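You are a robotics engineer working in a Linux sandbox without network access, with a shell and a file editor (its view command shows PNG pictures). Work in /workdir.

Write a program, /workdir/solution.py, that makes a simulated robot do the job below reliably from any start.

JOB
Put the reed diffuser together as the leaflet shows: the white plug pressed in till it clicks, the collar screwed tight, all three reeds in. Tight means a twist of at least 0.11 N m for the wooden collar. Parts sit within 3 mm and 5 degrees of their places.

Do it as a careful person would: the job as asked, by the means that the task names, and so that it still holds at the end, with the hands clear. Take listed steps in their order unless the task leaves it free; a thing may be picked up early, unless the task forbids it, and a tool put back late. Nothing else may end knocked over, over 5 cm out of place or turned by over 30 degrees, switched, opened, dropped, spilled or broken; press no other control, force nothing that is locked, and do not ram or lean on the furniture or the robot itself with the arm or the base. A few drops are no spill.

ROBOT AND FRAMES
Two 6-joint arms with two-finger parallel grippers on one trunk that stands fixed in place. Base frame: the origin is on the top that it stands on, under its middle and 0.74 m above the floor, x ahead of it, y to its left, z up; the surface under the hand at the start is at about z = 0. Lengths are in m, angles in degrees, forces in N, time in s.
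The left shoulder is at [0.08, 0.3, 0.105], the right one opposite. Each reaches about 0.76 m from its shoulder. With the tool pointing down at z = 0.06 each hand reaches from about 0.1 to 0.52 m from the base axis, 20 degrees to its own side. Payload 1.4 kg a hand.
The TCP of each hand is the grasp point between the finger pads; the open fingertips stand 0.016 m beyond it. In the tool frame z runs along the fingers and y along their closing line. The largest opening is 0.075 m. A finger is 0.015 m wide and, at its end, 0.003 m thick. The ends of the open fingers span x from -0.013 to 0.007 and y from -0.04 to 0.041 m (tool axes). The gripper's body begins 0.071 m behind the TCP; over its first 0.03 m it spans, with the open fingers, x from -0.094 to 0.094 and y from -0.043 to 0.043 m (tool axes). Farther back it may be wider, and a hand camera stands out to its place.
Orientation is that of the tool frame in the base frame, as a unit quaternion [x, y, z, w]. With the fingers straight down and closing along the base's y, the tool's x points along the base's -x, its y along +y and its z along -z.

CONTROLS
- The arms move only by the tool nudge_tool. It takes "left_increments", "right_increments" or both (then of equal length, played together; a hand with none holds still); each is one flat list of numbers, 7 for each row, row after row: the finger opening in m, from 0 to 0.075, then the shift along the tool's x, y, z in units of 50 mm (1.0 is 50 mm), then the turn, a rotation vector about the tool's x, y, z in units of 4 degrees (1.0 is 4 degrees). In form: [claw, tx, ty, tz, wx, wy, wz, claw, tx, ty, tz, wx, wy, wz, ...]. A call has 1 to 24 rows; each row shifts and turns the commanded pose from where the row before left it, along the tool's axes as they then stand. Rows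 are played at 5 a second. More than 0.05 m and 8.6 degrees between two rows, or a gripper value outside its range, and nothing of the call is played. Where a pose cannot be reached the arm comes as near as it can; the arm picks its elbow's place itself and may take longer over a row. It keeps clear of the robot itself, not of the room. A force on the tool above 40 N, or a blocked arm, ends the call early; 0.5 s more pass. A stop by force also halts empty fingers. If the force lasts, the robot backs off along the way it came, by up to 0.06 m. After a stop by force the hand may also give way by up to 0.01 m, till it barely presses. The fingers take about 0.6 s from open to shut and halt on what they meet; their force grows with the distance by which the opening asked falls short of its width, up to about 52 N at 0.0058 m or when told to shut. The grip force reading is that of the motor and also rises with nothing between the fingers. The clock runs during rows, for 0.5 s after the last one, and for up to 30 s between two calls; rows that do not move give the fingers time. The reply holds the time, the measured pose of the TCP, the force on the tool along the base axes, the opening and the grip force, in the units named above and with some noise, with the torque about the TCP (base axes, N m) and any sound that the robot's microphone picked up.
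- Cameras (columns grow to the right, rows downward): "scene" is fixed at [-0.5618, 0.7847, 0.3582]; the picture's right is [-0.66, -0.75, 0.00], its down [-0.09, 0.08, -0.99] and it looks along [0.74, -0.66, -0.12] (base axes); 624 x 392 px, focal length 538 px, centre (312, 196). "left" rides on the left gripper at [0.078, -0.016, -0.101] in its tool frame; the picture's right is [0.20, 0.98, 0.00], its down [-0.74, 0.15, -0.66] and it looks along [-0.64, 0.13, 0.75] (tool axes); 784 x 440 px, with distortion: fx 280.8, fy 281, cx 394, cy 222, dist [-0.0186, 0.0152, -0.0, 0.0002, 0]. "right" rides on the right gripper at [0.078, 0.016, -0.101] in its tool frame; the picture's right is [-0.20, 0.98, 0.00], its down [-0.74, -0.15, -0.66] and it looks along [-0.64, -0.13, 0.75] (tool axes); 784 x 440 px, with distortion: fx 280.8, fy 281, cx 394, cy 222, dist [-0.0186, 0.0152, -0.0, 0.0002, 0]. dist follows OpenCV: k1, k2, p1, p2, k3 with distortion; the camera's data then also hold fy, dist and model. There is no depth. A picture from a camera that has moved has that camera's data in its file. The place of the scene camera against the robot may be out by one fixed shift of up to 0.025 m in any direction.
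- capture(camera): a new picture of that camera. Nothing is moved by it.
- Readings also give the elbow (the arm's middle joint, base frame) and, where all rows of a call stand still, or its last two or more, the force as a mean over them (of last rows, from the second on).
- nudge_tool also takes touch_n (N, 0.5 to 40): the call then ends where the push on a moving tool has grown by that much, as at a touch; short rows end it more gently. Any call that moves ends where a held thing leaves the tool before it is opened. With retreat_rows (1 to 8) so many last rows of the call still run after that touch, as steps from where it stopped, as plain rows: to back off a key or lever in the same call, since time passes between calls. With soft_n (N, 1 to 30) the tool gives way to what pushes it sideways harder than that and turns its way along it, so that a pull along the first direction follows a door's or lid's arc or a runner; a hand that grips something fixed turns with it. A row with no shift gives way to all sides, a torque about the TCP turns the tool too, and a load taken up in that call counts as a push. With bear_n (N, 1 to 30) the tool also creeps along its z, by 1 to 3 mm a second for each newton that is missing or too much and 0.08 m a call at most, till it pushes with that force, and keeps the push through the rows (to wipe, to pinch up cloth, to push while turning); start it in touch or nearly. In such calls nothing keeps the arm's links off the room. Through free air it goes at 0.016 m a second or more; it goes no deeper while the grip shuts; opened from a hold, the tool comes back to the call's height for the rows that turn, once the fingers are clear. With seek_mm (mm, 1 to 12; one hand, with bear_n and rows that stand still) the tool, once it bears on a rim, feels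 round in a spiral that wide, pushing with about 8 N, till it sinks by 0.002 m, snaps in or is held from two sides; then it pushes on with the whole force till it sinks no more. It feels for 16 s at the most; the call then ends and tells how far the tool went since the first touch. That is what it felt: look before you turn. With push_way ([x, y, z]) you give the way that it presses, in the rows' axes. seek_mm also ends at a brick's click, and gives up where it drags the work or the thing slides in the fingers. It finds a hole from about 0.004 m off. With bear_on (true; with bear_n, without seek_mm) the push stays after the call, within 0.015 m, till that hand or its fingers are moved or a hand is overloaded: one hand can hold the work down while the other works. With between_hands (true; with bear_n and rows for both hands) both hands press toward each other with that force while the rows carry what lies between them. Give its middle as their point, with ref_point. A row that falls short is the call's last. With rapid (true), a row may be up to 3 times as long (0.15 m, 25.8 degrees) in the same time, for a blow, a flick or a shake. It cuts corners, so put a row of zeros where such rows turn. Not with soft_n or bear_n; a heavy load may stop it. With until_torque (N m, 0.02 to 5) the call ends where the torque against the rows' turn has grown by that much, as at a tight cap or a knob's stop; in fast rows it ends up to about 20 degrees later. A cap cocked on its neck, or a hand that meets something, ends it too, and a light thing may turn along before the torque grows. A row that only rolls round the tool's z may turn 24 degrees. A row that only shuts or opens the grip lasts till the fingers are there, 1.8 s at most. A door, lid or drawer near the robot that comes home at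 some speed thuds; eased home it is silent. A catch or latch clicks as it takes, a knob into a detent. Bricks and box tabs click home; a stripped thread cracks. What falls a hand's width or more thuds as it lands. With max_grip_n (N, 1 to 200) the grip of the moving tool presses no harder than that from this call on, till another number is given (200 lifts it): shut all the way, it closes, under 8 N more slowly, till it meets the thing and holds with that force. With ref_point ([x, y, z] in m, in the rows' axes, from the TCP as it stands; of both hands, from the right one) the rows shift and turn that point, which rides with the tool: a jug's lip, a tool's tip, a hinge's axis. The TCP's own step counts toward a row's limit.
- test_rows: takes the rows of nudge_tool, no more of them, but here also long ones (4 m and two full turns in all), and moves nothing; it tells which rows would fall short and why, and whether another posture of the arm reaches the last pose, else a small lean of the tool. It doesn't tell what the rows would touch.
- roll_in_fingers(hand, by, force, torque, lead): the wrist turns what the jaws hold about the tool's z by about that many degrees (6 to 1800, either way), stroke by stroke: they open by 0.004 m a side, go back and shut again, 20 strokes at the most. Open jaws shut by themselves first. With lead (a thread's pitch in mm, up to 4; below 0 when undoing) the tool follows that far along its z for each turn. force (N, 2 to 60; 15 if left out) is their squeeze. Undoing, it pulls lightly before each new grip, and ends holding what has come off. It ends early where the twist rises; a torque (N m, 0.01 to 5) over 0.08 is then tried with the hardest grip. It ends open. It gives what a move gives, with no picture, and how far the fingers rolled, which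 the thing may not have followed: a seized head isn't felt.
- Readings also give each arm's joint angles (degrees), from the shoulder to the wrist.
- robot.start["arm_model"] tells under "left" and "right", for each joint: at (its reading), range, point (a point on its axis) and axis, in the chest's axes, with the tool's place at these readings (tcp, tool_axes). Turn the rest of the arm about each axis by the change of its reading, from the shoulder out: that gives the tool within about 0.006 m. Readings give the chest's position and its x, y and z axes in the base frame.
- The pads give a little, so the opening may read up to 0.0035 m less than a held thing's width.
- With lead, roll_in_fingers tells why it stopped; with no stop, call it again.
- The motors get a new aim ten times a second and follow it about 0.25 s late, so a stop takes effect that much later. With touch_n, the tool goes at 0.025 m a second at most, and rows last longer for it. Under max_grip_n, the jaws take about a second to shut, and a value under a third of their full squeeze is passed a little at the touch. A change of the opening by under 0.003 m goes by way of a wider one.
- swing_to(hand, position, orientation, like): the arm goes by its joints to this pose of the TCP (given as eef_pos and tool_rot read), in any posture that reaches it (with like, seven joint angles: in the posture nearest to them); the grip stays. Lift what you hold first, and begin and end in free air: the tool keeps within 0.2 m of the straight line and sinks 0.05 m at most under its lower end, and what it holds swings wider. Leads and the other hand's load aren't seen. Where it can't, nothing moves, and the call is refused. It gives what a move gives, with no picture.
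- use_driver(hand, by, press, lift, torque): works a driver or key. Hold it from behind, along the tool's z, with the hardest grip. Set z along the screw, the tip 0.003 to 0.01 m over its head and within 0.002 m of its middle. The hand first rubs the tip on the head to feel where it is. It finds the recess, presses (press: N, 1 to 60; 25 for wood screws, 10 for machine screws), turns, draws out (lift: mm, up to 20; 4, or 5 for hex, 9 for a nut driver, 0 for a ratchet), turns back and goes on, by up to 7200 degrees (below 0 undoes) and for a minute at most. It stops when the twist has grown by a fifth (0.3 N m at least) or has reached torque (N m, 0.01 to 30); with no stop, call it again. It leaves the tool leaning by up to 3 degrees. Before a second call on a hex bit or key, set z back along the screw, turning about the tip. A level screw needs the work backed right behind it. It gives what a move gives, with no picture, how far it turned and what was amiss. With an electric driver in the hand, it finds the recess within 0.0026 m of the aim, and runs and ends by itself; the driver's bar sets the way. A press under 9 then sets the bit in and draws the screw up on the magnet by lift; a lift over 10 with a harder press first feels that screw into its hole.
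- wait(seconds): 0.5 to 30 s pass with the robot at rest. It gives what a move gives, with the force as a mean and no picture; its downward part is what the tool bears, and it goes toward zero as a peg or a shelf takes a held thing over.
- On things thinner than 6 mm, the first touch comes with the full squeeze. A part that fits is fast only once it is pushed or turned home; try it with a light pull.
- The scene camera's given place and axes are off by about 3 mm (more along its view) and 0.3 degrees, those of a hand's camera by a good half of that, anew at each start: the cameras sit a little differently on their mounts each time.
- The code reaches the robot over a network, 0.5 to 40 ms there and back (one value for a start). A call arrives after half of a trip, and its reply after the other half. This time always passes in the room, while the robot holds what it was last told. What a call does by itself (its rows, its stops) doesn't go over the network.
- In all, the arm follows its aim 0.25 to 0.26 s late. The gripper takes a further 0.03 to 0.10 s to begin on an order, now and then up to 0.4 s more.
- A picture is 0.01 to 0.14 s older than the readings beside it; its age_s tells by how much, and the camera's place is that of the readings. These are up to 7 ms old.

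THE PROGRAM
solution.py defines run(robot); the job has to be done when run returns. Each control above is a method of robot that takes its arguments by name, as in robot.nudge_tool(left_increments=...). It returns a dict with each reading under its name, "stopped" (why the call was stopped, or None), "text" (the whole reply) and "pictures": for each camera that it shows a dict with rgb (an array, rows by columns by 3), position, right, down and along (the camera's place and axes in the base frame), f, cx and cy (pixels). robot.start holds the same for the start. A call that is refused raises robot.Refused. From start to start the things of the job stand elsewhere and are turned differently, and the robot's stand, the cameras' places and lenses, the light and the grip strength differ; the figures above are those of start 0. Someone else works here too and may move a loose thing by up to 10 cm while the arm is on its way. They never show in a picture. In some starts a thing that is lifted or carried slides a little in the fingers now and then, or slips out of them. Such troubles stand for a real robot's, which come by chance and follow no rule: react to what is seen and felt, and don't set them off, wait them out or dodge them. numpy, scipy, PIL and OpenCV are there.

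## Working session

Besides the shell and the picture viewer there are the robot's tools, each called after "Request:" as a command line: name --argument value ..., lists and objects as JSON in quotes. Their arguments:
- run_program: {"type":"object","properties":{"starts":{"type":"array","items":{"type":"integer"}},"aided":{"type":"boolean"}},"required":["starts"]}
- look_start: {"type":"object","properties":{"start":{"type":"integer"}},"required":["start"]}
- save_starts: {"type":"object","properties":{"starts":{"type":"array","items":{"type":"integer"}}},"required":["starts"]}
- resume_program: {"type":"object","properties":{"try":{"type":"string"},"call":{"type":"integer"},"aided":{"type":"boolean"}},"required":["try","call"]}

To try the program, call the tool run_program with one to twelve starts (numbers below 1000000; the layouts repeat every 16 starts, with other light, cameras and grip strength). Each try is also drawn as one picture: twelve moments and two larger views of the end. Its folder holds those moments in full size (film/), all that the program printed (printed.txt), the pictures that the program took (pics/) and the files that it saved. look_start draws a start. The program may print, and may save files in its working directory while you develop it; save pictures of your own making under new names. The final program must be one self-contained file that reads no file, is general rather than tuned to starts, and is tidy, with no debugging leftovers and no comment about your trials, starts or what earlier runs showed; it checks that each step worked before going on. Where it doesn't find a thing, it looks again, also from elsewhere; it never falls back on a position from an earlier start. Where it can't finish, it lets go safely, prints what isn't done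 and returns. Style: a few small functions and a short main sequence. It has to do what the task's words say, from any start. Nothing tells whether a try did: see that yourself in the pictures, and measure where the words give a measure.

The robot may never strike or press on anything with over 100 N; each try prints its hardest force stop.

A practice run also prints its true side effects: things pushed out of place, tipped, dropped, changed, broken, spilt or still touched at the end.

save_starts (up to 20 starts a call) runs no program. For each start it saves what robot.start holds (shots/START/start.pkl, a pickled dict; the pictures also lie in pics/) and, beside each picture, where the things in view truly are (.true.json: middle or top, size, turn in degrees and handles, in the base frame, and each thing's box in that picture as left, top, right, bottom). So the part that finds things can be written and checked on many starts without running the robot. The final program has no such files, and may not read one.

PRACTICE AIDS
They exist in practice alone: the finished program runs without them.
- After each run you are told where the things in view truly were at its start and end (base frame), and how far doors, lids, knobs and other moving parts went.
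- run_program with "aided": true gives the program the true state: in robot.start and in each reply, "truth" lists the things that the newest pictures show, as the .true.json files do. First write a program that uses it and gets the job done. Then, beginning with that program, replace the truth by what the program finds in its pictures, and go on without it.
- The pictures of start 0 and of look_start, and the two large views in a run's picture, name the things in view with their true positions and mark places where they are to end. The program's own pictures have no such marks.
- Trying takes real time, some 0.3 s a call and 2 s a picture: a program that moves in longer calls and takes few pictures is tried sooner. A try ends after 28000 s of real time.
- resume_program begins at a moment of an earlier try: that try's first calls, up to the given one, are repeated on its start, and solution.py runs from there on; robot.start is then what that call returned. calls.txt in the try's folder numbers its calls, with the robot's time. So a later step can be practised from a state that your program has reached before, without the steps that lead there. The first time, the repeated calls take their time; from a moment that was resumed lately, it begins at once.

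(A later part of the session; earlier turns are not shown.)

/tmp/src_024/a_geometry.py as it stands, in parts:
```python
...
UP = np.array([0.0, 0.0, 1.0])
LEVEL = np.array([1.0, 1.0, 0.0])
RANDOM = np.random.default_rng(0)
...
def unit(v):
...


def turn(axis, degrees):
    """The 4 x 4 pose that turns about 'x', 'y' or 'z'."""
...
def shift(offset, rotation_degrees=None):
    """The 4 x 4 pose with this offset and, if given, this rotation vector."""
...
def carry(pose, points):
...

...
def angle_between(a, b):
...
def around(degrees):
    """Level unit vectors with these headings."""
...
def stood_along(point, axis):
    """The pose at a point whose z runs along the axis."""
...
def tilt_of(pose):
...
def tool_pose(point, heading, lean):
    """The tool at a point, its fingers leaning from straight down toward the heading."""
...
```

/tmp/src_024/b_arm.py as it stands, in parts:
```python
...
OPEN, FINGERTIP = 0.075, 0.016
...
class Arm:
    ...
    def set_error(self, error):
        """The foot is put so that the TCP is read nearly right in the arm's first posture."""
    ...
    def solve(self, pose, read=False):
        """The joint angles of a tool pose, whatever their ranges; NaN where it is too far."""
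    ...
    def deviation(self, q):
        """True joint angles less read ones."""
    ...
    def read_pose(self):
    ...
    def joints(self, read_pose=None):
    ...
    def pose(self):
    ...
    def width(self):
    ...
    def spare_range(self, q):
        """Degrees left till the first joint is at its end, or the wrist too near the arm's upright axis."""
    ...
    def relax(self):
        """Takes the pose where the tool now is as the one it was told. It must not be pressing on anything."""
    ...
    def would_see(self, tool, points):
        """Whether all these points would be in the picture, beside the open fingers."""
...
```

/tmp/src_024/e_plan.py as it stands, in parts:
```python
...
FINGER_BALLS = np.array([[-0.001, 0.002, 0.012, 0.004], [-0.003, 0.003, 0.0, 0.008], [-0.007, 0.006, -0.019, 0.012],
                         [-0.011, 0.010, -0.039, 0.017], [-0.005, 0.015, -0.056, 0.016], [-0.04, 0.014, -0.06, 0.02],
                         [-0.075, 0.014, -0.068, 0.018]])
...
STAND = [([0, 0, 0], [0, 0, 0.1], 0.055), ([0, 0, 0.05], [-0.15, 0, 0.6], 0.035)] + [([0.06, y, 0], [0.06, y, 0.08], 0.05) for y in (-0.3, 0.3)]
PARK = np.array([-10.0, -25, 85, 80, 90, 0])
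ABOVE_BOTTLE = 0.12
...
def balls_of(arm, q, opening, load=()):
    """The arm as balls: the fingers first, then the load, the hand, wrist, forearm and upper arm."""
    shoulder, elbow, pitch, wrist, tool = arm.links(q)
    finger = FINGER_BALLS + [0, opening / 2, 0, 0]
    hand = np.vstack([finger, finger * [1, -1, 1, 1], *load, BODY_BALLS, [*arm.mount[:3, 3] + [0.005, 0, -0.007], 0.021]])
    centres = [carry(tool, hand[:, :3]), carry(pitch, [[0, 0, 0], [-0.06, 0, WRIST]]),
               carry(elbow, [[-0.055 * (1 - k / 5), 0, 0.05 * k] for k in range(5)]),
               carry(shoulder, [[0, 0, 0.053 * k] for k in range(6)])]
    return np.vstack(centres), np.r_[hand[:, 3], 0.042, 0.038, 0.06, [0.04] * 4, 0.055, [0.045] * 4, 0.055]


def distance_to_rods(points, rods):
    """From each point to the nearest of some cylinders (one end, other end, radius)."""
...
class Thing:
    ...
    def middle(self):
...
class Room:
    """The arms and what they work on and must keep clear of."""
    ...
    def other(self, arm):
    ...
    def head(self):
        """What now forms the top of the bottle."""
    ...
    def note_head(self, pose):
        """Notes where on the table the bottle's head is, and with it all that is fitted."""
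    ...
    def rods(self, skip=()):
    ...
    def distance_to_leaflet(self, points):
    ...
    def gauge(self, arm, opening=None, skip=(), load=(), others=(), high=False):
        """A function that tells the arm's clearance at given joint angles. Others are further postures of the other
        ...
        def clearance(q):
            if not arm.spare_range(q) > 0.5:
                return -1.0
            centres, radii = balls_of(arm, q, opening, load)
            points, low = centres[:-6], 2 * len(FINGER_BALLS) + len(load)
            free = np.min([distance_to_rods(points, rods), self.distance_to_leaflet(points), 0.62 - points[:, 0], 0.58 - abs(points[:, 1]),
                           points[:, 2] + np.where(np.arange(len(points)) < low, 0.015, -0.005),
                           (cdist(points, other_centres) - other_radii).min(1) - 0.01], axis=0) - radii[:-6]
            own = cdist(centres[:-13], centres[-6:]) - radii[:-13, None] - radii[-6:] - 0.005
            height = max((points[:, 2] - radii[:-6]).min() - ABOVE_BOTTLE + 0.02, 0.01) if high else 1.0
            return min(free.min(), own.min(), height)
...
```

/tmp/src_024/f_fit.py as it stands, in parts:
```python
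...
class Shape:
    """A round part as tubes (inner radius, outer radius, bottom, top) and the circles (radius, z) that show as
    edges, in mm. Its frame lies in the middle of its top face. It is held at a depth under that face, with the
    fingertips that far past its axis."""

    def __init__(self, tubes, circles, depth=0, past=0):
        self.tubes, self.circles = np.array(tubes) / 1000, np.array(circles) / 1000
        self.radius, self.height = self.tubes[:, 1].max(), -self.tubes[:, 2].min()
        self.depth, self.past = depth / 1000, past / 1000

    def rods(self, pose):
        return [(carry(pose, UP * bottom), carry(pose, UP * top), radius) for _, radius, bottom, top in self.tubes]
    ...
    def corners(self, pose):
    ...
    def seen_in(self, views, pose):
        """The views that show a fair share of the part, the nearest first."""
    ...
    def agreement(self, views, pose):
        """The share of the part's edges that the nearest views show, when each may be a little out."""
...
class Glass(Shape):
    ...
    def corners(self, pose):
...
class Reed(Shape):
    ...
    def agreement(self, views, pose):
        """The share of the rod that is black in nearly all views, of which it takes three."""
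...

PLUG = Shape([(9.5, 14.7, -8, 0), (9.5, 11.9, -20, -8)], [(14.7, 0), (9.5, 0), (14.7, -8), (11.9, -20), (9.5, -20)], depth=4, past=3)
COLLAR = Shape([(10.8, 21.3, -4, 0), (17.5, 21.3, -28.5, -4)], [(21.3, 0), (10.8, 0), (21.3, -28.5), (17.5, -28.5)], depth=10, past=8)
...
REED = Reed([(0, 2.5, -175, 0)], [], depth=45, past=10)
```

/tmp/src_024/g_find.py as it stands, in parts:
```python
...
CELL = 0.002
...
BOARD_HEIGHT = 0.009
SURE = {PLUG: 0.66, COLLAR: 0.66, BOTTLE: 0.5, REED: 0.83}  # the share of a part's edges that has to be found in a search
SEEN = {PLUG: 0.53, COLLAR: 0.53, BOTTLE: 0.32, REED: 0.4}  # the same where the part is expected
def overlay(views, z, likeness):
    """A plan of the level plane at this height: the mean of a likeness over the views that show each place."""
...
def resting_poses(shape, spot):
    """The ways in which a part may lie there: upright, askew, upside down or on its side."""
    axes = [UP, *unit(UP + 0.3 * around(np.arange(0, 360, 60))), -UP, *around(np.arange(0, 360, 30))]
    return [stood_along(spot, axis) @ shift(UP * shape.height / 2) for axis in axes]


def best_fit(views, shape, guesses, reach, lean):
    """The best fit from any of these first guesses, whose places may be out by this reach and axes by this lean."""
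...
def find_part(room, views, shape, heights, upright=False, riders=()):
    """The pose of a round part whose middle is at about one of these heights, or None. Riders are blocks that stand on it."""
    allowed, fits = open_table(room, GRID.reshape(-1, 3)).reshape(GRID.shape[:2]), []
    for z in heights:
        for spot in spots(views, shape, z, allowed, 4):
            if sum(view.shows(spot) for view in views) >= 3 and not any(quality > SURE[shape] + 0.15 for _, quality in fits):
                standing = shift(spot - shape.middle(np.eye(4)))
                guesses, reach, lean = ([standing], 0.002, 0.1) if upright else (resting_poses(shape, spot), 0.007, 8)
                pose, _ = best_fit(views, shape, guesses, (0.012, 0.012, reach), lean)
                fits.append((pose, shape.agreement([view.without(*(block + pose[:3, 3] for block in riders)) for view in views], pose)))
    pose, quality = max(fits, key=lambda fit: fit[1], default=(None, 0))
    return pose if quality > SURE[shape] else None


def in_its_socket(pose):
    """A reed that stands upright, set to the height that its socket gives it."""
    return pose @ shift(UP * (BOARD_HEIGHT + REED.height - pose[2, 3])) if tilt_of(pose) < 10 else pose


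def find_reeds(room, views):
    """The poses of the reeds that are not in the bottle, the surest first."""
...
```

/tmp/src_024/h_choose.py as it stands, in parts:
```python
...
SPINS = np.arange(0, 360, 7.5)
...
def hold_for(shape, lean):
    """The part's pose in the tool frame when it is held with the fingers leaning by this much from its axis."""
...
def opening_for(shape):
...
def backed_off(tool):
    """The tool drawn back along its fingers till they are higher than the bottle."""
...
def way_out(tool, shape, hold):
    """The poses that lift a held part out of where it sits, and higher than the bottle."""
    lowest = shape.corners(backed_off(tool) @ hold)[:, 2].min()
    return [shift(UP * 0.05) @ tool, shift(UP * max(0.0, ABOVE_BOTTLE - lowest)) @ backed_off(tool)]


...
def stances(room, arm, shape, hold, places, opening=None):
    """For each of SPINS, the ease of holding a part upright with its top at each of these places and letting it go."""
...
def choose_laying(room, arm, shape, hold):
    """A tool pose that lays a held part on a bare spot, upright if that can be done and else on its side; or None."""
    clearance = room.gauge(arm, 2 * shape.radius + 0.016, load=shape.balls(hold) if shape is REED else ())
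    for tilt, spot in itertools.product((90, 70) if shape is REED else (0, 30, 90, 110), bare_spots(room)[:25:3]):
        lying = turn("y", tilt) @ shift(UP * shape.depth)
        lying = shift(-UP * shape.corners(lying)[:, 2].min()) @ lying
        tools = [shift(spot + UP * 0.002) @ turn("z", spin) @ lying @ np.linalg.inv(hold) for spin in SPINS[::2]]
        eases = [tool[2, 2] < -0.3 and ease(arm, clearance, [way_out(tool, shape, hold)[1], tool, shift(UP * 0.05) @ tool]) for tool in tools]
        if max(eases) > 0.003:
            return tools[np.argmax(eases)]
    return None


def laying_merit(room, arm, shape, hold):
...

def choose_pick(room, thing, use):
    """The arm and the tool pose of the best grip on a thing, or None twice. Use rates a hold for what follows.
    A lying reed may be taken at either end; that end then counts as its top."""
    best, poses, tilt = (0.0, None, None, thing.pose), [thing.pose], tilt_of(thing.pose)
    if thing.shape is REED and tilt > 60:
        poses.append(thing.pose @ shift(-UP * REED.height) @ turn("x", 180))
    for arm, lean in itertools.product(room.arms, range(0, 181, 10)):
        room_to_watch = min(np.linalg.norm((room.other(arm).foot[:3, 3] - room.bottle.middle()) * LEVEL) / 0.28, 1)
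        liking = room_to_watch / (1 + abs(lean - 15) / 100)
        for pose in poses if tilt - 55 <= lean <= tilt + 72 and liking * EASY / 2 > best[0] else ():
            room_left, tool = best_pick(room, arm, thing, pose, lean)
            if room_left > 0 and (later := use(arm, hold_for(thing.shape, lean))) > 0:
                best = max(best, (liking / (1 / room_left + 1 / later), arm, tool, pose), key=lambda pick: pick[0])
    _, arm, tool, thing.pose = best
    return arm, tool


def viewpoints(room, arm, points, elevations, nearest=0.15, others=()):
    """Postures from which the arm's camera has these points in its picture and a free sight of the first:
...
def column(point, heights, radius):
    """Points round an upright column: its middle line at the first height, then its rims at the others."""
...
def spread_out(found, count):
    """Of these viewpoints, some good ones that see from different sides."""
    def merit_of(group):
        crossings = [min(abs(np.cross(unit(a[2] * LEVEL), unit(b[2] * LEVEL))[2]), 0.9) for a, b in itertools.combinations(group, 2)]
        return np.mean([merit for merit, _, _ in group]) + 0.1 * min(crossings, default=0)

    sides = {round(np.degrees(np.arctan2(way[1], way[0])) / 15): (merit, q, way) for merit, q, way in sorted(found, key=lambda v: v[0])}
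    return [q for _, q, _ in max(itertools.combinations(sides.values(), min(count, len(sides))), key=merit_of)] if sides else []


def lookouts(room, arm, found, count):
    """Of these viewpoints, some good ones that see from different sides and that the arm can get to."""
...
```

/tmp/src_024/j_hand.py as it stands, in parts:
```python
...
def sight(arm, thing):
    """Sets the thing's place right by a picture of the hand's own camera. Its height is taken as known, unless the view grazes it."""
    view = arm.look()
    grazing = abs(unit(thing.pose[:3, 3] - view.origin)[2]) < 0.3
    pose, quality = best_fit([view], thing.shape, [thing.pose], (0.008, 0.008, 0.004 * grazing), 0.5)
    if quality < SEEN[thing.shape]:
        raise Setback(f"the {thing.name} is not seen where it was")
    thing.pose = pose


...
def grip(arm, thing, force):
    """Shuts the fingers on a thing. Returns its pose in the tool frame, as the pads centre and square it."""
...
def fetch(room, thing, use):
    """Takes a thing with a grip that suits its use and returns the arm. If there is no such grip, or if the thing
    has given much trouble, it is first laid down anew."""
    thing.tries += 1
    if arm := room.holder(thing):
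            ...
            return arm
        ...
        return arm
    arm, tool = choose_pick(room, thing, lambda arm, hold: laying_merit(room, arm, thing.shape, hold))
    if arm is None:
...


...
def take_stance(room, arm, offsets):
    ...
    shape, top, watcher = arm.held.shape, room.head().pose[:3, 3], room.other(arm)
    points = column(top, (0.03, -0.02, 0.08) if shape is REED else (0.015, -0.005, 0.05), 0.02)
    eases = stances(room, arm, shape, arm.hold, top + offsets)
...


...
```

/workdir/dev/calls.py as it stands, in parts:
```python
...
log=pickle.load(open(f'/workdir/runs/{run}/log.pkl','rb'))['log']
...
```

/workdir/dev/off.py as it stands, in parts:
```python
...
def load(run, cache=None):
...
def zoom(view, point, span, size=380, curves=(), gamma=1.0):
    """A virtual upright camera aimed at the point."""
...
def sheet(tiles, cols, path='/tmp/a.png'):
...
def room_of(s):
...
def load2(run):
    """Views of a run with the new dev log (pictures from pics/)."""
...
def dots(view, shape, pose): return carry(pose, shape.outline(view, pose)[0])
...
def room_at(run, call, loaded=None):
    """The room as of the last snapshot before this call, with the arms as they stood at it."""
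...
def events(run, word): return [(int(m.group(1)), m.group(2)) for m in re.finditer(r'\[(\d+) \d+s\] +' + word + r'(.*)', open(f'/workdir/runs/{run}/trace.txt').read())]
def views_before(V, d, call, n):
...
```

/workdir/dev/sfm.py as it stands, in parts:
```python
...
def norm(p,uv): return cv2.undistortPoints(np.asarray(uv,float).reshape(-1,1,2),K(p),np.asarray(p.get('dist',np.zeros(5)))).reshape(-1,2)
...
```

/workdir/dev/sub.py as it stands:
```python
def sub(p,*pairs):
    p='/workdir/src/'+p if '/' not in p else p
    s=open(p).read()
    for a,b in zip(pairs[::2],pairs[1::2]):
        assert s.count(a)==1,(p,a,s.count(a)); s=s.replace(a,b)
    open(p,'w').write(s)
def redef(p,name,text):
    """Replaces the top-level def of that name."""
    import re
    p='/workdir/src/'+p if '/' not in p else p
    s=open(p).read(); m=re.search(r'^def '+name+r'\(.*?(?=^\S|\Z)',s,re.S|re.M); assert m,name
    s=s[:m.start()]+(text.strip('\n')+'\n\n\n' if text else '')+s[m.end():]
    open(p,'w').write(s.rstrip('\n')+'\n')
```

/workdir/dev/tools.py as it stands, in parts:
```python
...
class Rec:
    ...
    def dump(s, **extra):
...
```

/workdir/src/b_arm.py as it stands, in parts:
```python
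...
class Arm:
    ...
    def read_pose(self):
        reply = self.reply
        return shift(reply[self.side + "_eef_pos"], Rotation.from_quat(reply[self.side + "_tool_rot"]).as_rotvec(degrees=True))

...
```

```bash
cd /workdir
cat > /tmp/c1.py <<'E'
exec(open('/workdir/dev/off.py').read())
out=[]
for s in range(int(sys.argv[1]),16,2):
    room, views, T = room_of(s)
    room.leaflet, poses, _ = pickle.load(open(f'/workdir/dev/room_{s}.pkl','rb'))
    room.boards = overlay(views, .009, like_board) > .4
    for t, P in zip(room.things, poses): t.pose = P
    for a in room.arms:
        P=a.tool(PARK-a.deviation(PARK),read=True); a.reply=dict(a.reply,**{a.side+'_eef_pos':P[:3,3],a.side+'_tool_rot':Rotation.from_matrix(P[:3,:3]).as_quat()}); a.relax()
    room.sockets=[(carry(r.pose, -UP * 0.185), carry(r.pose, -UP * 0.145), 0.009) for r in room.reeds]
    out.append((s,room.leaflet,room.boards,poses,room.sockets,[a.error for a in room.arms],{k:v for k,v in room.arms[0].robot.start.items()}))
pickle.dump(out,open(f'/tmp/lay{sys.argv[1]}.pkl','wb'))
E
cat > /workdir/dev/lay.py <<'E'
exec(open('/workdir/dev/off.py').read())
def put(a,q):
    P=a.tool(q-a.deviation(q),read=True); a.reply=dict(a.reply,**{a.side+'_eef_pos':P[:3,3],a.side+'_tool_rot':Rotation.from_matrix(P[:3,:3]).as_quat()}); a.relax()
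def layouts(k):
    for s,leaflet,boards,poses,sockets,errors,st in pickle.load(open(f'/tmp/lay{k}.pkl','rb')):
        class R: start=st
        room=Room(R); room.leaflet,room.boards,room.sockets=leaflet,boards,sockets
        for t,P in zip(room.things,poses): t.pose=P
        for a,e in zip(room.arms,errors): a.set_error(e); put(a,PARK)
        yield s,room
E
cat > /tmp/c2.py <<'E'
exec(open('/workdir/dev/lay.py').read())
res=[]
for s,room in layouts(sys.argv[1]):
    b=room.bottle.pose[:3,3]
    for th, offs in ((room.plug, np.array([UP*.044, UP*.008])), (room.collar, np.array([UP*.061, UP*.0195]))):
        memo={}
        def use(a,h):
            k=(a.side,h.tobytes())
            if k not in memo: memo[k]=stances(room,a,th.shape,h,b+offs).max()
            return memo[k]
        P=th.pose; m=th.middle()*LEVEL
        for ang in range(0,360,30):
            p=m+around(ang)*(.095 if ang%60 else .065); th.pose=None
            gap=min(distance_to_rods(p[None]+UP*.02,room.rods())[0],room.distance_to_leaflet(p[None])[0])-th.shape.radius
            if gap<.01: continue
            on=room.boards[int((p[0]+.1)/CELL),int((p[1]+.56)/CELL)]
            th.pose=shift(p+UP*(th.shape.height+.009*on))
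            arm,tool=choose_pick(room,th,use); kind=0
            if not arm: arm,tool=choose_pick(room,th,lambda a,h:laying_merit(room,a,th.shape,h)); kind=1 if arm else 2
            res.append((s,th.name,p[0],p[1],gap,kind))
        th.pose=P
        if th is room.plug: th.fitted=True; room.note_head(room.bottle.pose)
pickle.dump(res,open(f'/tmp/cov{sys.argv[1]}.pkl','wb'))
E
cat > /tmp/c3.py <<'E'
import pickle,numpy as np
R=sum((pickle.load(open(f'/tmp/cov{k}.pkl','rb')) for k in (0,1)),[])
print(len(R),'relay',sum(r[5]==1 for r in R),'none',sum(r[5]==2 for r in R))
print(' | '.join(f"{r[0]}{r[1][0]} {r[2]:.2f},{r[3]:.2f} g{r[4]*100:.0f}" for r in R if r[5]==2).replace('0.','.'))
E
export OMP_NUM_THREADS=1; python /tmp/c1.py 0 & python /tmp/c1.py 1; wait; time (python /tmp/c2.py 0 & python /tmp/c2.py 1; wait); python /tmp/c3.py
```

```text
308 relay 1 none 6
4p .16,.30 g3 | 4c .15,.30 g2 | 7p .15,-.30 g3 | 7p .18,-.26 g4 | 11p .15,.35 g4 | 11p .17,.31 g5
real	2m30.408s
user	4m44.064s
sys	0m0.379s
```

```bash
cd /workdir && cat > /tmp/c4.py <<'E'
exec(open('/workdir/dev/lay.py').read())
room=dict(layouts(1))[11]; th=room.plug
for p in ([.176,.312],[.15,.35],[.15,.30]):
  th.pose=shift([*p,.02]); print(p)
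  for arm in room.arms:
    empty = room.gauge(arm, opening_for(PLUG), skip=[th]); rows=[]
    for lean in range(-30,80,10):
        hold=hold_for(PLUG,lean); best=(-9,)
        for spin in SPINS:
            tool=th.pose@turn('z',spin)@np.linalg.inv(hold); q=arm.solve(tool); sr=arm.spare_range(q)
            if sr>1:
                qb=arm.solve(backed_off(tool)); q5=arm.solve(tool@shift(-UP*.04))
                best=max(best,(round(min(empty(q),(sr)*.002),3),spin,round(sr),round(arm.spare_range(qb),0),round(empty(qb),3),round(empty(q5),3),q.round().astype(int).tolist()))
        if best[0]>-9: print('  ',arm.side,lean,str(best).replace('np.float64',''))
E
python /tmp/c4.py
```

```text
[0.176, 0.312]
   left -30 ((0.027), (67.5), 21, (-9.0), -1.0, (0.04), [-36, 6, 135, 66, 75, 28])
   left -20 ((0.028), (52.5), 23, (-5.0), -1.0, (0.041), [-26, -1, 136, 64, 81, 25])
   left -10 ((0.021), (45.0), 26, (-1.0), -1.0, (0.032), [-19, -10, 139, 60, 86, 25])
   left 0 ((0.01), (52.5), 27, (2.0), (0.026), (0.01), [-16, -22, 145, 58, 90, 36])
   left 10 ((0.0), (52.5), 21, (2.0), (0.012), (-0.006), [-8, -32, 149, 57, 97, 44])
   left 20 ((-0.007), (45.0), 15, (-2.0), -1.0, (-0.017), [2, -42, 153, 56, 105, 45])
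   left 30 ((-0.011), (292.5), 18, (-14.0), -1.0, (-0.016), [-28, -32, 150, 66, 60, -97])
   left 40 ((-0.012), (75.0), 8, (-25.0), -1.0, -1.0, [33, -25, 150, 70, 128, 113])
   left 50 ((-0.02), (60.0), 2, (-38.0), -1.0, -1.0, [50, -24, 154, 72, 136, 119])
   right 40 ((-0.014), (105.0), 35, (36.0), (0.034), (0.007), [75, 63, 37, 44, 70, -23])
   right 50 ((0.005), (127.5), 29, (13.0), (0.043), (0.031), [70, 68, 31, 48, 49, -44])
   right 60 ((-0.021), (135.0), 33, -inf, -1.0, (-0.001), [68, 68, 36, 42, 36, -49])
   right 70 ((-0.046), (135.0), 27, -inf, -1.0, (-0.032), [66, 62, 55, 17, 27, -40])
[0.15, 0.35]
   left -30 ((0.027), (75.0), 19, (-10.0), -1.0, (0.006), [-52, 7, 134, 67, 79, 20])
   left -20 ((0.018), (67.5), 22, (-5.0), -1.0, (0.029), [-46, -3, 138, 64, 83, 21])
   left -10 ((0.011), (67.5), 25, (-1.0), -1.0, (0.017), [-42, -14, 142, 61, 86, 25])
   left 0 ((-0.0), (67.5), 24, (0.0), -1.0, (0.0), [-37, -26, 146, 60, 90, 30])
   left 10 ((-0.01), (67.5), 18, (-0.0), -1.0, (-0.016), [-29, -37, 150, 59, 96, 38])
   left 20 ((-0.02), (345.0), 12, (-5.0), -1.0, (-0.031), [-33, -47, 154, 60, 76, -47])
   left 30 ((-0.025), (315.0), 14, (-17.0), -1.0, (-0.031), [-53, -36, 152, 69, 61, -99])
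   left 40 ((-0.027), (90.0), 7, (-28.0), -1.0, -1.0, [19, -31, 153, 73, 128, 114])
   left 50 ((-0.043), (67.5), 2, (-42.0), -1.0, -1.0, [42, -34, 159, 78, 136, 119])
   right 50 ((-0.03), (112.5), 34, (49.0), (0.048), (-0.013), [76, 66, 37, 33, 62, -24])
   right 60 ((-0.021), (127.5), 34, (27.0), (0.032), (-0.001), [72, 69, 37, 29, 44, -34])
   right 70 ((-0.046), (135.0), 30, -inf, -1.0, (-0.032), [70, 71, 40, 19, 30, -34])
[0.15, 0.3]
   left -30 ((0.016), (45.0), 19, (-10.0), -1.0, (0.024), [-25, 5, 136, 67, 80, 18])
   left -20 ((0.01), (45.0), 22, (-5.0), -1.0, (0.019), [-22, -6, 140, 64, 83, 22])
   left -10 ((0.002), (37.5), 24, (-2.0), -1.0, (0.01), [-15, -16, 144, 62, 86, 22])
   left 0 ((-0.009), (37.5), 22, (-1.0), -1.0, (-0.007), [-10, -28, 148, 61, 90, 27])
   left 10 ((-0.018), (37.5), 15, (-2.0), -1.0, (-0.024), [-3, -40, 152, 61, 96, 34])
   left 20 ((-0.028), (30.0), 8, (-7.0), -1.0, (-0.034), [8, -52, 155, 62, 102, 37])
   left 30 ((-0.033), (285.0), 9, (-22.0), -1.0, -1.0, [-29, -37, 152, 73, 61, -106])
   left 40 ((-0.039), (60.0), 5, (-31.0), -1.0, -1.0, [51, -34, 154, 77, 127, 117])
   right 40 ((-0.031), (120.0), 33, (23.0), (0.03), (0.004), [76, 63, 36, 50, 62, -36])
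   right 50 ((-0.005), (135.0), 31, -inf, -1.0, (0.031), [72, 67, 33, 52, 46, -51])
   right 60 ((-0.021), (142.5), 26, -inf, -1.0, -1.0, [69, 71, 29, 53, 32, -58])
   right 70 ((-0.046), (142.5), 23, -inf, -1.0, (-0.032), [67, 64, 50, 30, 23, -51])
```

```bash
cd /workdir && cat > /tmp/c5.py <<'E'
exec(open('/workdir/dev/off.py').read())
L=load2('024_start24'); log=L[2]['log']
room,V,d=room_at('024_start24',73,L); l,r=room.arms
print('left',l.joints().round()); name,kw,rep=log[74]; rows=np.reshape(kw['right_increments'],(-1,7)); print(rep['text'][:300])
P=r.read_pose()
cl,rl=balls_of(l,l.joints(),l.width()); n=len(cl)
for i,row in enumerate(rows):
    P=P@shift(row[1:4]*.05,row[4:]*4); q=r.joints(P); c,rr=balls_of(r,q,OPEN); D=cdist(c,cl)-rr[:,None]-rl; a,b=np.unravel_index(D.argmin(),D.shape)
    print(i+1,q.round(),round(D.min(),3),a-n,b-n, c[a].round(3), cl[b].round(3))
E
python /tmp/c5.py; python dev/calls.py 024_start24 73 76 | cut -c1-200;  python dev/calls.py 024_start24 500 504 | cut -c1-200
```

```text
left [ 82.   7.  91.  66.  64. -56.]
t: 137.7
left_eef_pos: [0.0687, -0.0766, 0.1673]
left_tool_rot: [0.905, 0.297, -0.266, 0.145]
left_contact_force: [-0.1, 0.4, -0.5]
left_moment: [0.04, 0.02, 0.02]
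left_gripper_width: 0.0284
left_grip_force: 43.8
left_joint angles: [82.3, 6.3, 0.0, 90.9, 58.7, 63.4, -55.5]
left_elbow: [0.0658, 0.249
1 [ -5. -25.  83.  79.  88.  -3.] 0.152 -3 -32 [ 0.012 -0.291  0.246] [ 0.087 -0.09   0.248]
2 [  0. -25.  81.  77.  87.  -3.] 0.14 -34 -12 [ 0.237 -0.237  0.38 ] [ 0.137 -0.077  0.335]
3 [  6. -26.  78.  76.  86.  -4.] 0.125 -34 -12 [ 0.23  -0.218  0.395] [ 0.137 -0.077  0.335]
4 [ 12. -26.  76.  74.  85.  -4.] 0.111 -34 -12 [ 0.22  -0.199  0.41 ] [ 0.137 -0.077  0.335]
5 [ 18. -26.  74.  72.  84.  -4.] 0.101 -34 -12 [ 0.207 -0.182  0.425] [ 0.137 -0.077  0.335]
6 [ 24. -26.  72.  71.  83.  -4.] 0.095 -34 -12 [ 0.191 -0.167  0.441] [ 0.137 -0.077  0.335]
7 [ 30. -27.  69.  69.  82.  -4.] 0.094 -36 -12 [ 0.206 -0.14   0.445] [ 0.137 -0.077  0.335]
8 [ 35. -27.  67.  68.  81.  -4.] 0.093 -37 -12 [ 0.199 -0.116  0.453] [ 0.137 -0.077  0.335]
9 [ 41. -27.  65.  66.  80.  -4.] 0.091 -38 -13 [ 0.182 -0.096  0.468] [0.127 0.001 0.388]
10 [ 47. -28.  63.  65.  79.  -4.] 0.089 -38 -13 [ 0.155 -0.086  0.487] [0.127 0.001 0.388]
11 [ 55. -30.  67.  65.  79.  -3.] 0.067 -38 -13 [ 0.125 -0.077  0.47 ] [0.127 0.001 0.388]
12 [ 63. -32.  72.  64.  80.  -2.] 0.057 -38 -13 [ 0.094 -0.072  0.453] [0.127 0.001 0.388]
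13 [ 70. -34.  76.  64.  80.  -1.] 0.053 -31 -13 [ 0.141 -0.085  0.435] [0.127 0.001 0.388]
14 [ 78. -37.  81.  63.  80.  -1.] 0.04 -31 -13 [ 0.111 -0.079  0.415] [0.127 0.001 0.388]
15 [ 86. -39.  85.  63.  81.   0.] 0.039 -30 -12 [ 0.084 -0.089  0.4  ] [ 0.137 -0.077  0.335]
16 [ 94. -41.  90.  63.  81.   1.] 0.047 -29 -12 [ 0.063 -0.106  0.39 ] [ 0.137 -0.077  0.335]
17 [102. -43.  94.  62.  81.   2.] 0.056 -28 -12 [ 0.049 -0.125  0.381] [ 0.137 -0.077  0.335]
18 [104. -43.  98.  63.  82.  -0.] 0.049 -27 -12 [ 0.054 -0.132  0.361] [ 0.137 -0.077  0.335]
19 [107. -42. 101.  64.  83.  -3.] 0.047 -30 -18 [ 0.017 -0.09   0.308] [ 0.078 -0.061  0.279]
20 [110. -41. 105.  64.  84.  -6.] 0.042 -28 -18 [ 0.029 -0.109  0.313] [ 0.078 -0.061  0.279]
21 [113. -40. 108.  65.  85.  -8.] 0.038 -28 -18 [ 0.022 -0.107  0.291] [ 0.078 -0.061  0.279]
22 [116. -39. 112.  66.  86. -11.] 0.038 -27 -32 [ 0.028 -0.118  0.277] [ 0.087 -0.09   0.248]
23 [119. -38. 115.  66.  87. -13.] 0.038 -27 -32 [ 0.022 -0.118  0.257] [ 0.087 -0.09   0.248]
24 [122. -38. 119.  67.  88. -16.] 0.043 -27 -32 [ 0.017 -0.121  0.237] [ 0.087 -0.09   0.248]
73 122.5 nudge l n12 o0.000  p[68.8,-76.4,167.3] F[-1.1,2.1,0.6] M[0.02,-0.04,0.04] w0.0284
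74 137.7 nudge r n24 o0.075  p[61.0,-95.7,417.7] F[1.3,-0.2,1.7] M[-0.01,-0.01,0.0] w0.0749
76 139.7 nudge l n2 o0.000  p[68.7,-76.6,167.3] F[0.8,1.0,-0.1] M[0.01,0.0,0.01] w0.0284
500 None captu right bottle[88,-58,50]t0 reed[182,-171,97]t2 reed[217,-221,97]t2 reed[252,-271,97]t2
501 901.3 nudge r n24 o0.075  p[549.4,27.2,477.1] F[-4.4,-2.8,-3.1] M[0.03,0.11,-0.03] w0.0749
502 905.1 nudge r n20 o0.075  p[286.3,230.7,291.0] F[4.1,4.1,1.4] M[-0.02,-0.01,-0.04] w0.0749
```

```bash
cd /workdir && cat > /tmp/c6.py <<'E'
exec(open('/workdir/dev/off.py').read())
run='024_start24'; L=load2(run); V=L[1]; tiles=[]
print(V[208].truth['neck plug']); print(V[614].truth['neck plug'])
for call,n,P0 in ((208,365,None),(614,603,None)):
    room,V,d=room_at(run,n,L); views=views_before(V,d,n,24)
    for a in room.arms: a.held=None
    P=find_part(room,views,PLUG,(.015,)); print(P[:3,2],PLUG.middle(P),PLUG.agreement(views,P))
    for c in (call-7,call-4,call) :
        v=V[c]; P,q=best_fit([v],PLUG,[P],(.008,.008,0),.5); print(c,q); tiles.append(zoom(v,PLUG.middle(P),.06,300,[dots(v,PLUG,P)]))
    tiles.append(zoom(v,PLUG.middle(P),.06,300))
room,V,d=room_at(run,486,L); views=views_before(V,d,486,24); P,q=best_fit(views,PLUG,resting_poses(PLUG,np.array([.268,.016,.015])),(.012,.012,.007),8); print(P[:3,2],q,PLUG.agreement(views,P))
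for v in PLUG.seen_in(views,P)[:4]: tiles.append(zoom(v,PLUG.middle(P),.06,300,[dots(v,PLUG,P)]))
print([round(PLUG.agreement([v],P),2) for v in PLUG.seen_in(views,P)[:8]])
sheet(tiles,4)
E
python /tmp/c6.py
```

```text
{'name': 'neck plug', 'centre': [0.194, -0.088, 0.01], 'size': [0.03, 0.03, 0.02], 'yaw': -53.0, 'tilt': 180, 'foot_top_z': [0.0, 0.02]}
{'name': 'neck plug', 'centre': [0.267, 0.014, 0.014], 'size': [0.03, 0.03, 0.02], 'yaw': -178.0, 'tilt': 73, 'foot_top_z': [-0.01, 0.037]}
[ 0.0092 -0.0642 -0.9979] [ 0.194  -0.086   0.0109] 0.8432460954282669
201 0.764869067983495
204 0.6516936848242568
208 0.6927225755649163
[ 0.3769 -0.9108  0.1687] [0.2693 0.0169 0.0121] 0.718400265455158
607 0.7044870185821006
610 0.5671687656213626
614 0.4337861949977337
[ 0.3722 -0.9177  0.1392] 0.5827807501180421 0.6783232873570353
[np.float64(0.68), np.float64(0.71), np.float64(0.68), np.float64(0.62), np.float64(0.65), np.float64(0.6), np.float64(0.71), np.float64(0.78)]
```

View /tmp/a.png

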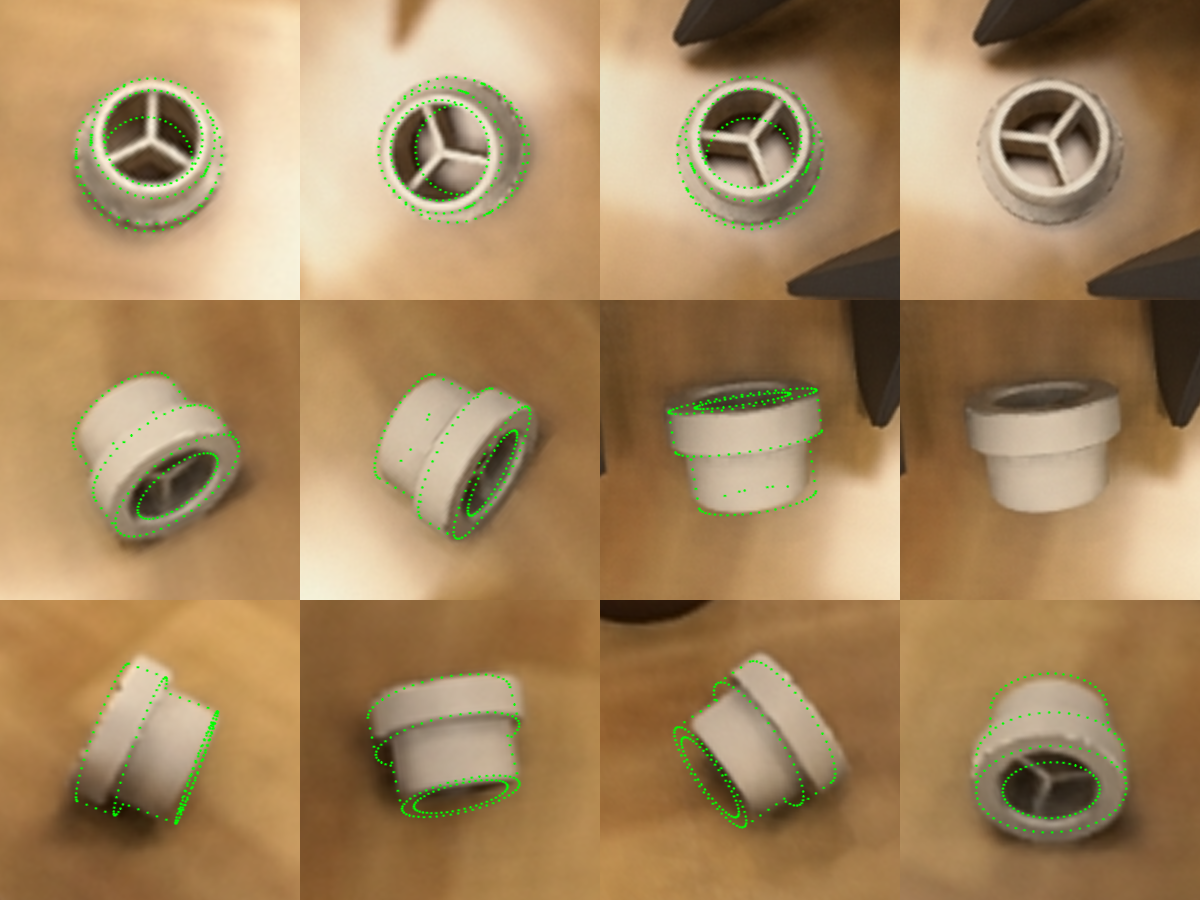

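```bash
cd /workdir && cat > /tmp/c7.py <<'E'
exec(open('/workdir/dev/off.py').read())
tiles=[]
for s,call in ((25,476),(33,480),(34,443),(28,398),(28,565)):
    run=f'024_start{s}'; L=load2(run); room,V,d=room_at(run,call,L); st=[c for c,_ in events(run,'stance') if c<=call][-1]; holds=[c for c,_ in events(run,'hold') if st<c<call]
    caps=[c for c in d['caps'] if max([st]+holds)<c<=call]; top=room.head().pose[:3,3]
    print(s,[(V[c].arm.side[0],round(np.degrees(np.arctan2(*(V[c].origin-top)[1::-1]))),round(90-angle_between(V[c].origin-top,UP))) for c in caps])
    tiles+=[zoom(V[c],top+UP*.06,.24,260) for c in caps]+[np.zeros((260,260,3),np.uint8)]*(3-len(caps))
sheet(tiles[:9]+tiles[9:11]+tiles[12:13],6)
E
python /tmp/c7.py
```

```text
25 [('l', 137, 24), ('l', 81, 38), ('r', -126, 54)]
33 [('l', 142, 26), ('l', 84, 36), ('r', -142, 53)]
34 [('r', -129, 44), ('r', -65, 21), ('l', 120, 56)]
28 [('l', 74, 28), ('r', -124, 61)]
28 [('l', 75, 25), ('r', -91, 53)]
```

View /tmp/a.png

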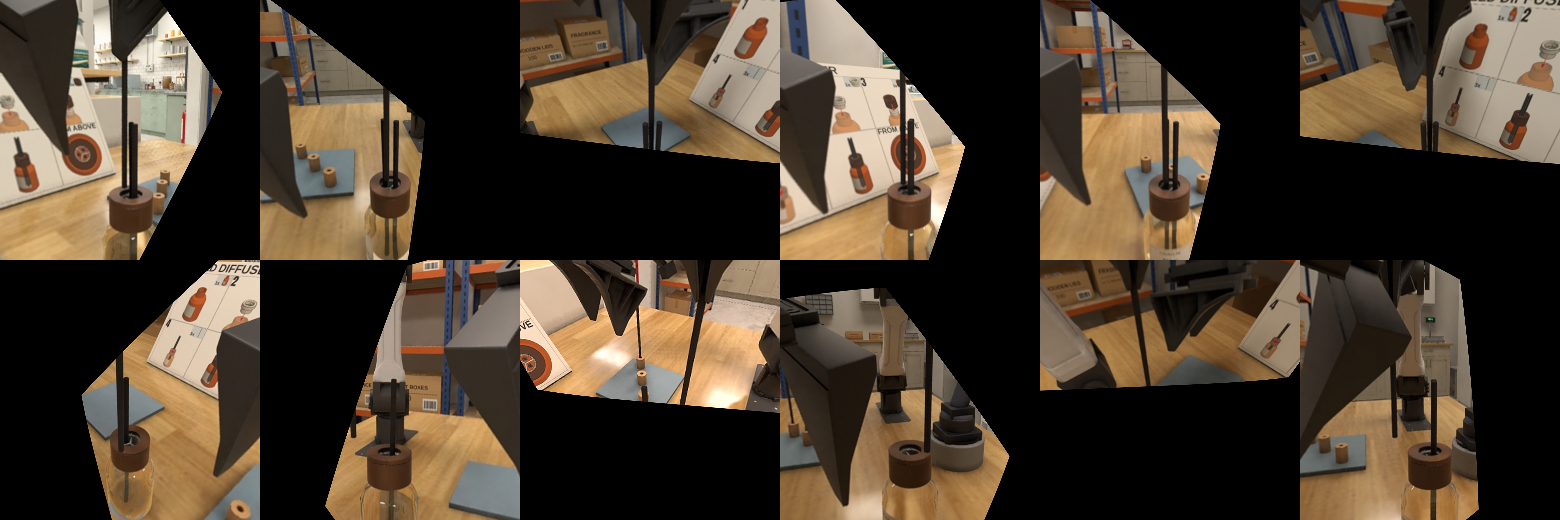

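```bash
cd /workdir && cat > /tmp/e5.py <<'E'
exec(open('/workdir/dev/sub.py').read())
sub('e_plan.py','for k in range(6)])]','for k in range(5, -1, -1)])]','0.055, [0.045] * 4, 0.055]','0.055, [0.045] * 4, 0.055]',
'''            points, low = centres[:-6], 2 * len(FINGER_BALLS) + len(load)''','''            points, low = centres[:-2], 2 * len(FINGER_BALLS) + len(load)''',
'axis=0) - radii[:-6]','axis=0) - radii[:-2]','max((points[:, 2] - radii[:-6]).min()','max((centres[:-6, 2] - radii[:-6]).min()')
sub('f_fit.py','''fingertips that far past its axis."""''','''fingertips that far past its axis. On its side it rests with that tilt."""''','depth=0, past=0):','depth=0, past=0, lying=90):',
'self.depth, self.past = depth / 1000, past / 1000','self.depth, self.past, self.lying = depth / 1000, past / 1000, lying','depth=4, past=3)','depth=4, past=3, lying=73)')
sub('g_find.py','''    axes = [UP, *unit(UP + 0.3 * around(np.arange(0, 360, 60))), -UP, *around(np.arange(0, 360, 30))]
    return [stood_along(spot, axis) @ shift(UP * shape.height / 2) for axis in axes]
''','''    headings = {0: [0], 16: range(0, 360, 60), 180: [0], shape.lying: range(0, 360, 30)}
    return [shift(spot) @ turn("z", heading) @ turn("y", tilt) @ shift(UP * shape.height / 2) for tilt in headings for heading in headings[tilt]]


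def come_to_rest(shape, pose):
    """The pose set exactly onto the table or a board, if it is nearly there."""
    lowest = shape.corners(pose)[:, 2].min()
    sinking = lowest - BOARD_HEIGHT * (lowest > BOARD_HEIGHT / 2)
    return shift(-UP * sinking) @ pose if abs(sinking) < 0.005 else pose
''','    return pose if quality > SURE[shape] else None','    return come_to_rest(shape, pose) if quality > SURE[shape] else None',
'''if tilt_of(pose) < 10 else pose


def find_reeds''','''if tilt_of(pose) < 10 else come_to_rest(REED, pose)


def find_reeds''','"""A reed that stands upright, set to the height that its socket gives it."""','"""The reed set to the height that its socket gives it, if it stands, or else the table."""')
sub('j_hand.py','(0.008, 0.008, 0.004 * grazing), 0.5)\n    if quality < SEEN[thing.shape]:','(0.008, 0.008, 0.004 * grazing), 0.5 if tilt_of(thing.pose) < 5 else 2)\n    if quality < 0.4:',
'(0.03, -0.02, 0.08) if shape is REED','(0.03, -0.02, 0.12) if shape is REED',
'''    arm, tool = choose_pick(room, thing, lambda arm, hold: laying_merit(room, arm, thing.shape, hold))''','''    arm, tool = choose_pick(room, thing, lambda arm, hold: laying_merit(room, arm, thing.shape, hold), least_lean=-30)''')
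sub('h_choose.py','def choose_pick(room, thing, use):','def choose_pick(room, thing, use, least_lean=0):','range(0, 181, 10)','range(least_lean, 181, 10)','(0, 30, 90, 110)','(0, -20, 30, 90, 110)')
redef('h_choose.py','backed_off','''
def safe_height(tool):
    """The height over which the tool comes and goes. With its camera on the upper side the wrist cannot get high."""
    return ABOVE_BOTTLE if tool[2, 0] < 0.05 else 0.0


def backed_off(tool):
    """The tool drawn back along its fingers."""
    return tool @ shift(-UP * max(0.05, (safe_height(tool) + 0.02 - tool[2, 3]) / max(-tool[2, 2], 0.5)))
''')
sub('h_choose.py','max(0.0, ABOVE_BOTTLE - lowest)','max(0.0, safe_height(tool) - lowest)','lift a held part out of where it sits, and higher than the bottle.','lift a held part out of where it sits and away.')
sub('/tmp/c2.py','laying_merit(room,a,th.shape,h))','laying_merit(room,a,th.shape,h),-30)')
sub('/tmp/t3.py','choose_pick(room, th, use)','choose_pick(room, th, use, -30*(use.__qualname__.count("lambda")>1))')
E
python /tmp/e5.py; cat > /tmp/c8.py <<'E'
exec(open('/workdir/dev/off.py').read())
CASES=((25,476),(34,443),(28,398),(28,565),(24,793),(24,74),(31,400),(35,400),(29,400))
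def case(s,call):
    run=f'024_start{s}'; L=load2(run); st=[c for c,_ in events(run,'stance') if c<=call][-1]; room,V,d=room_at(run,st,L)
    name,side,lean=[r for c,r in events(run,'pick ') if c<=call][-1].split(); arm=room.arms[side=='right']
    arm.held=getattr(room,name) if name!='reed' else min((r for r in room.reeds if not r.fitted),key=lambda r:np.linalg.norm(r.middle()-room.bottle.middle())); arm.hold=hold_for(arm.held.shape,int(lean)); return room,arm,name,lean
if __name__=='__main__':
  for s,call in CASES[int(sys.argv[1])::2]:
    room,arm,name,lean=case(s,call); top=room.head().pose[:3,3]; line=f'{s} {name} {arm.side[0]}{lean}'
    for h in ((.08,.12) if name=='reed' else (.05,)):
        pts=column(top,(0.03,-0.02,h) if name=='reed' else (.015,-.005,h),.02); t0=time.time()
        found=viewpoints(room,room.other(arm),pts,(15,55)); line+=f' | h{h} n{len(found)} {time.time()-t0:.0f}s '+str(sorted({round(np.degrees(np.arctan2(w[1],w[0]))/15)*15 for _,_,w in found})).replace(' ','')
    print(line,flush=True)
E
export OMP_NUM_THREADS=1; python /tmp/c8.py 0 > /tmp/o0 2>&1 & python /tmp/c8.py 1 > /tmp/o1 2>&1; wait; cat /tmp/o0 /tmp/o1;  time (python /tmp/c2.py 0 & python /tmp/c2.py 1; wait); python /tmp/c3.py
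```

```text
25 reed r40 | h0.08 n150 13s [45,60,75,90,105,120,135,150,165] | h0.12 n134 17s [60,75,90,105,120,135,150,165]
28 reed r40 | h0.08 n14 19s [60,75,90,135,150,165] | h0.12 n4 18s [60,135,150,165]
24 plug r50 | h0.05 n150 3s [0,15,30,45,60,75,90,105,120,135]
31 reed r40 | h0.08 n150 4s [30,45,60,75,90,105,120,135,150] | h0.12 n150 5s [30,45,60,75,90,105,120,135,150]
29 reed l50 | h0.08 n43 13s [-180,-165,-150,-135,-120,-105,-90,-75,-60] | h0.12 n9 14s [-180,-165,-120,-105,-90,-75]
34 reed l40 | h0.08 n150 12s [-165,-150,-135,-120,-105,-90,-75,-60,-45] | h0.12 n148 19s [-165,-150,-135,-120,-105,-90,-75,-60,-45]
28 reed r40 | h0.08 n31 19s [45,60,75,90,120,135,150,165,180] | h0.12 n7 19s [60,135,150,165]
24 plug l30 | h0.05 n136 17s [-180,-165,-150,-135,-120,-105,-90,-75,-60,-45,-30,-15]
35 reed l40 | h0.08 n150 3s [-180,-165,-150,-135,-120,-105,-90,-75,-60,180] | h0.12 n150 3s [-180,-165,-150,-135,-120,-105,-90,-75,165,180]
308 relay 6 none 1
4c .15,.30 g2
real	3m4.234s
user	5m34.358s
sys	0m0.465s
```

```bash
cd /workdir && cat > /tmp/e6.py <<'E'
exec(open('/workdir/dev/sub.py').read())
redef('h_choose.py','viewpoints','''
def side_of(way):
    return round(np.degrees(np.arctan2(way[1], way[0])) / 15)


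def viewpoints(room, arm, points, elevations, nearest=0.15, others=()):
    """Postures from which the arm's camera has these points in its picture and a free sight of the first:
    (merit, joint angles, direction to the camera). Blind guesses take turns with changes to the best of each side."""
    clearance, other, found, best = room.gauge(arm, OPEN, others=others), room.other(arm), [], {}
    centres, radii = balls_of(other, other.joints(), other.width())
    low, high = np.transpose([(-180, 180), (0, 85), (-110, 110), (-1.15, 1.15), (-0.55, 0.1), (nearest, 0.48)])
    for count, guess in enumerate(RANDOM.uniform(low, high, (60000, 6))):
        if best and count % 4 == 0:
            guess = list(best.values())[RANDOM.integers(len(best))][1] + RANDOM.normal(0, 0.04, 6) * (high - low)
        heading, lean, roll, right, down, distance = guess
        tool = tool_pose(0, heading, lean) @ turn("z", roll)
        lens = tool @ arm.lens()
        way = -lens[:3, :3] @ unit(np.array([right, down, 1]))
        tool[:3, 3] = points[0] + way * distance - lens[:3, 3]
        if not (elevations[0] < np.degrees(np.arcsin(way[2])) < elevations[1] and tool[2, 3] > ABOVE_BOTTLE + 0.02 and distance > nearest):
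            continue
        q, sight = arm.solve(tool), points[0] + way * np.arange(0.05, distance, 0.015)[:, None]
        if arm.spare_range(q) > 2 and arm.would_see(tool, points):
            free_sight = min((cdist(sight, centres) - radii).min(), room.distance_to_leaflet(sight).min(), distance_to_rods(sight, STAND).min())
            if free_sight > 0.005 and (free := clearance(q)) > 0.022:
                merit = min(free, 0.05) + min(free_sight, 0.03) - 0.25 * distance - abs(q - PARK).sum() * 4e-5
                found.append((merit, q, way))
                if merit > best.get(side_of(way), [-np.inf])[0]:
                    best[side_of(way)] = merit, guess
        if len(found) > 400 and count > 8000:
            break
    return found
''')
sub('h_choose.py','{round(np.degrees(np.arctan2(way[1], way[0])) / 15): (merit','{side_of(way): (merit')
E
python /tmp/e6.py; cat > /tmp/c9.py <<'E'
exec(open('/tmp/c8.py').read().split("if __name__")[0])
for s,call in CASES[int(sys.argv[1])::2]:
    room,arm,name,lean=case(s,call); top=room.head().pose[:3,3]; w=room.other(arm)
    for rep in range(2):
        pts=column(top,(0.03,-0.02,.12) if name=='reed' else (.015,-.005,.05),.02); t0=time.time()
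        found=viewpoints(room,w,pts,(15,55)); t1=time.time(); L=lookouts(room,w,found,2); eyes=[(w.tool(q)@w.lens())[:3,3]-top for q in L]
        print(f'{s} {name} {arm.side[0]}{lean} n{len(found)} {t1-t0:.0f}s+{time.time()-t1:.0f}s sides',len({side_of(v[2]) for v in found}),[(round(np.degrees(np.arctan2(e[1],e[0]))),round(90-angle_between(e,UP)),round(np.linalg.norm(e)*100),round(room.gauge(w,OPEN)(q)*1000)) for e,q in zip(eyes,L)],flush=True)
E
export OMP_NUM_THREADS=1; python /tmp/c9.py 0 > /tmp/o0 2>&1 & python /tmp/c9.py 1 > /tmp/o1 2>&1; wait; cat /tmp/o0 /tmp/o1
```

```text
25 reed r40 n770 7s+3s sides 10 [(36, 21, 29, 52), (103, 38, 20, 49)]
25 reed r40 n636 6s+0s sides 10 [(128, 26, 26, 48), (63, 22, 27, 50)]
28 reed r40 n401 12s+8s sides 9 [(153, 32, 31, 46), (80, 24, 24, 36)]
28 reed r40 n401 20s+32s sides 4 []
24 plug r50 n1234 7s+0s sides 11 [(116, 23, 20, 50), (51, 19, 22, 53)]
24 plug r50 n1158 7s+0s sides 12 [(99, 31, 22, 50), (33, 22, 22, 50)]
31 reed r40 n771 6s+0s sides 10 [(113, 22, 26, 57), (29, 22, 24, 52)]
31 reed r40 n760 5s+0s sides 8 [(141, 50, 27, 52), (77, 35, 18, 44)]
29 reed l50 n417 3s+0s sides 7 [(-51, 37, 28, 47), (-114, 48, 25, 53)]
29 reed l50 n500 4s+0s sides 8 [(-52, 39, 29, 47), (-116, 41, 24, 61)]
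34 reed l40 n775 6s+0s sides 10 [(-81, 24, 19, 49), (-146, 30, 23, 45)]
34 reed l40 n671 6s+0s sides 7 [(-52, 30, 26, 44), (-114, 29, 27, 50)]
28 reed r40 n401 9s+23s sides 4 [(161, 44, 33, 37), (122, 34, 25, 32)]
28 reed r40 n401 7s+24s sides 8 [(50, 25, 30, 61), (85, 30, 26, 59)]
24 plug l30 n669 6s+1s sides 15 [(-25, 18, 30, 50), (-128, 28, 27, 52)]
24 plug l30 n503 6s+2s sides 9 [(-132, 22, 24, 50), (-21, 18, 30, 49)]
35 reed l40 n822 6s+0s sides 10 [(-145, 26, 18, 47), (-80, 26, 20, 46)]
35 reed l40 n868 6s+0s sides 10 [(-125, 52, 19, 50), (170, 27, 21, 49)]
```

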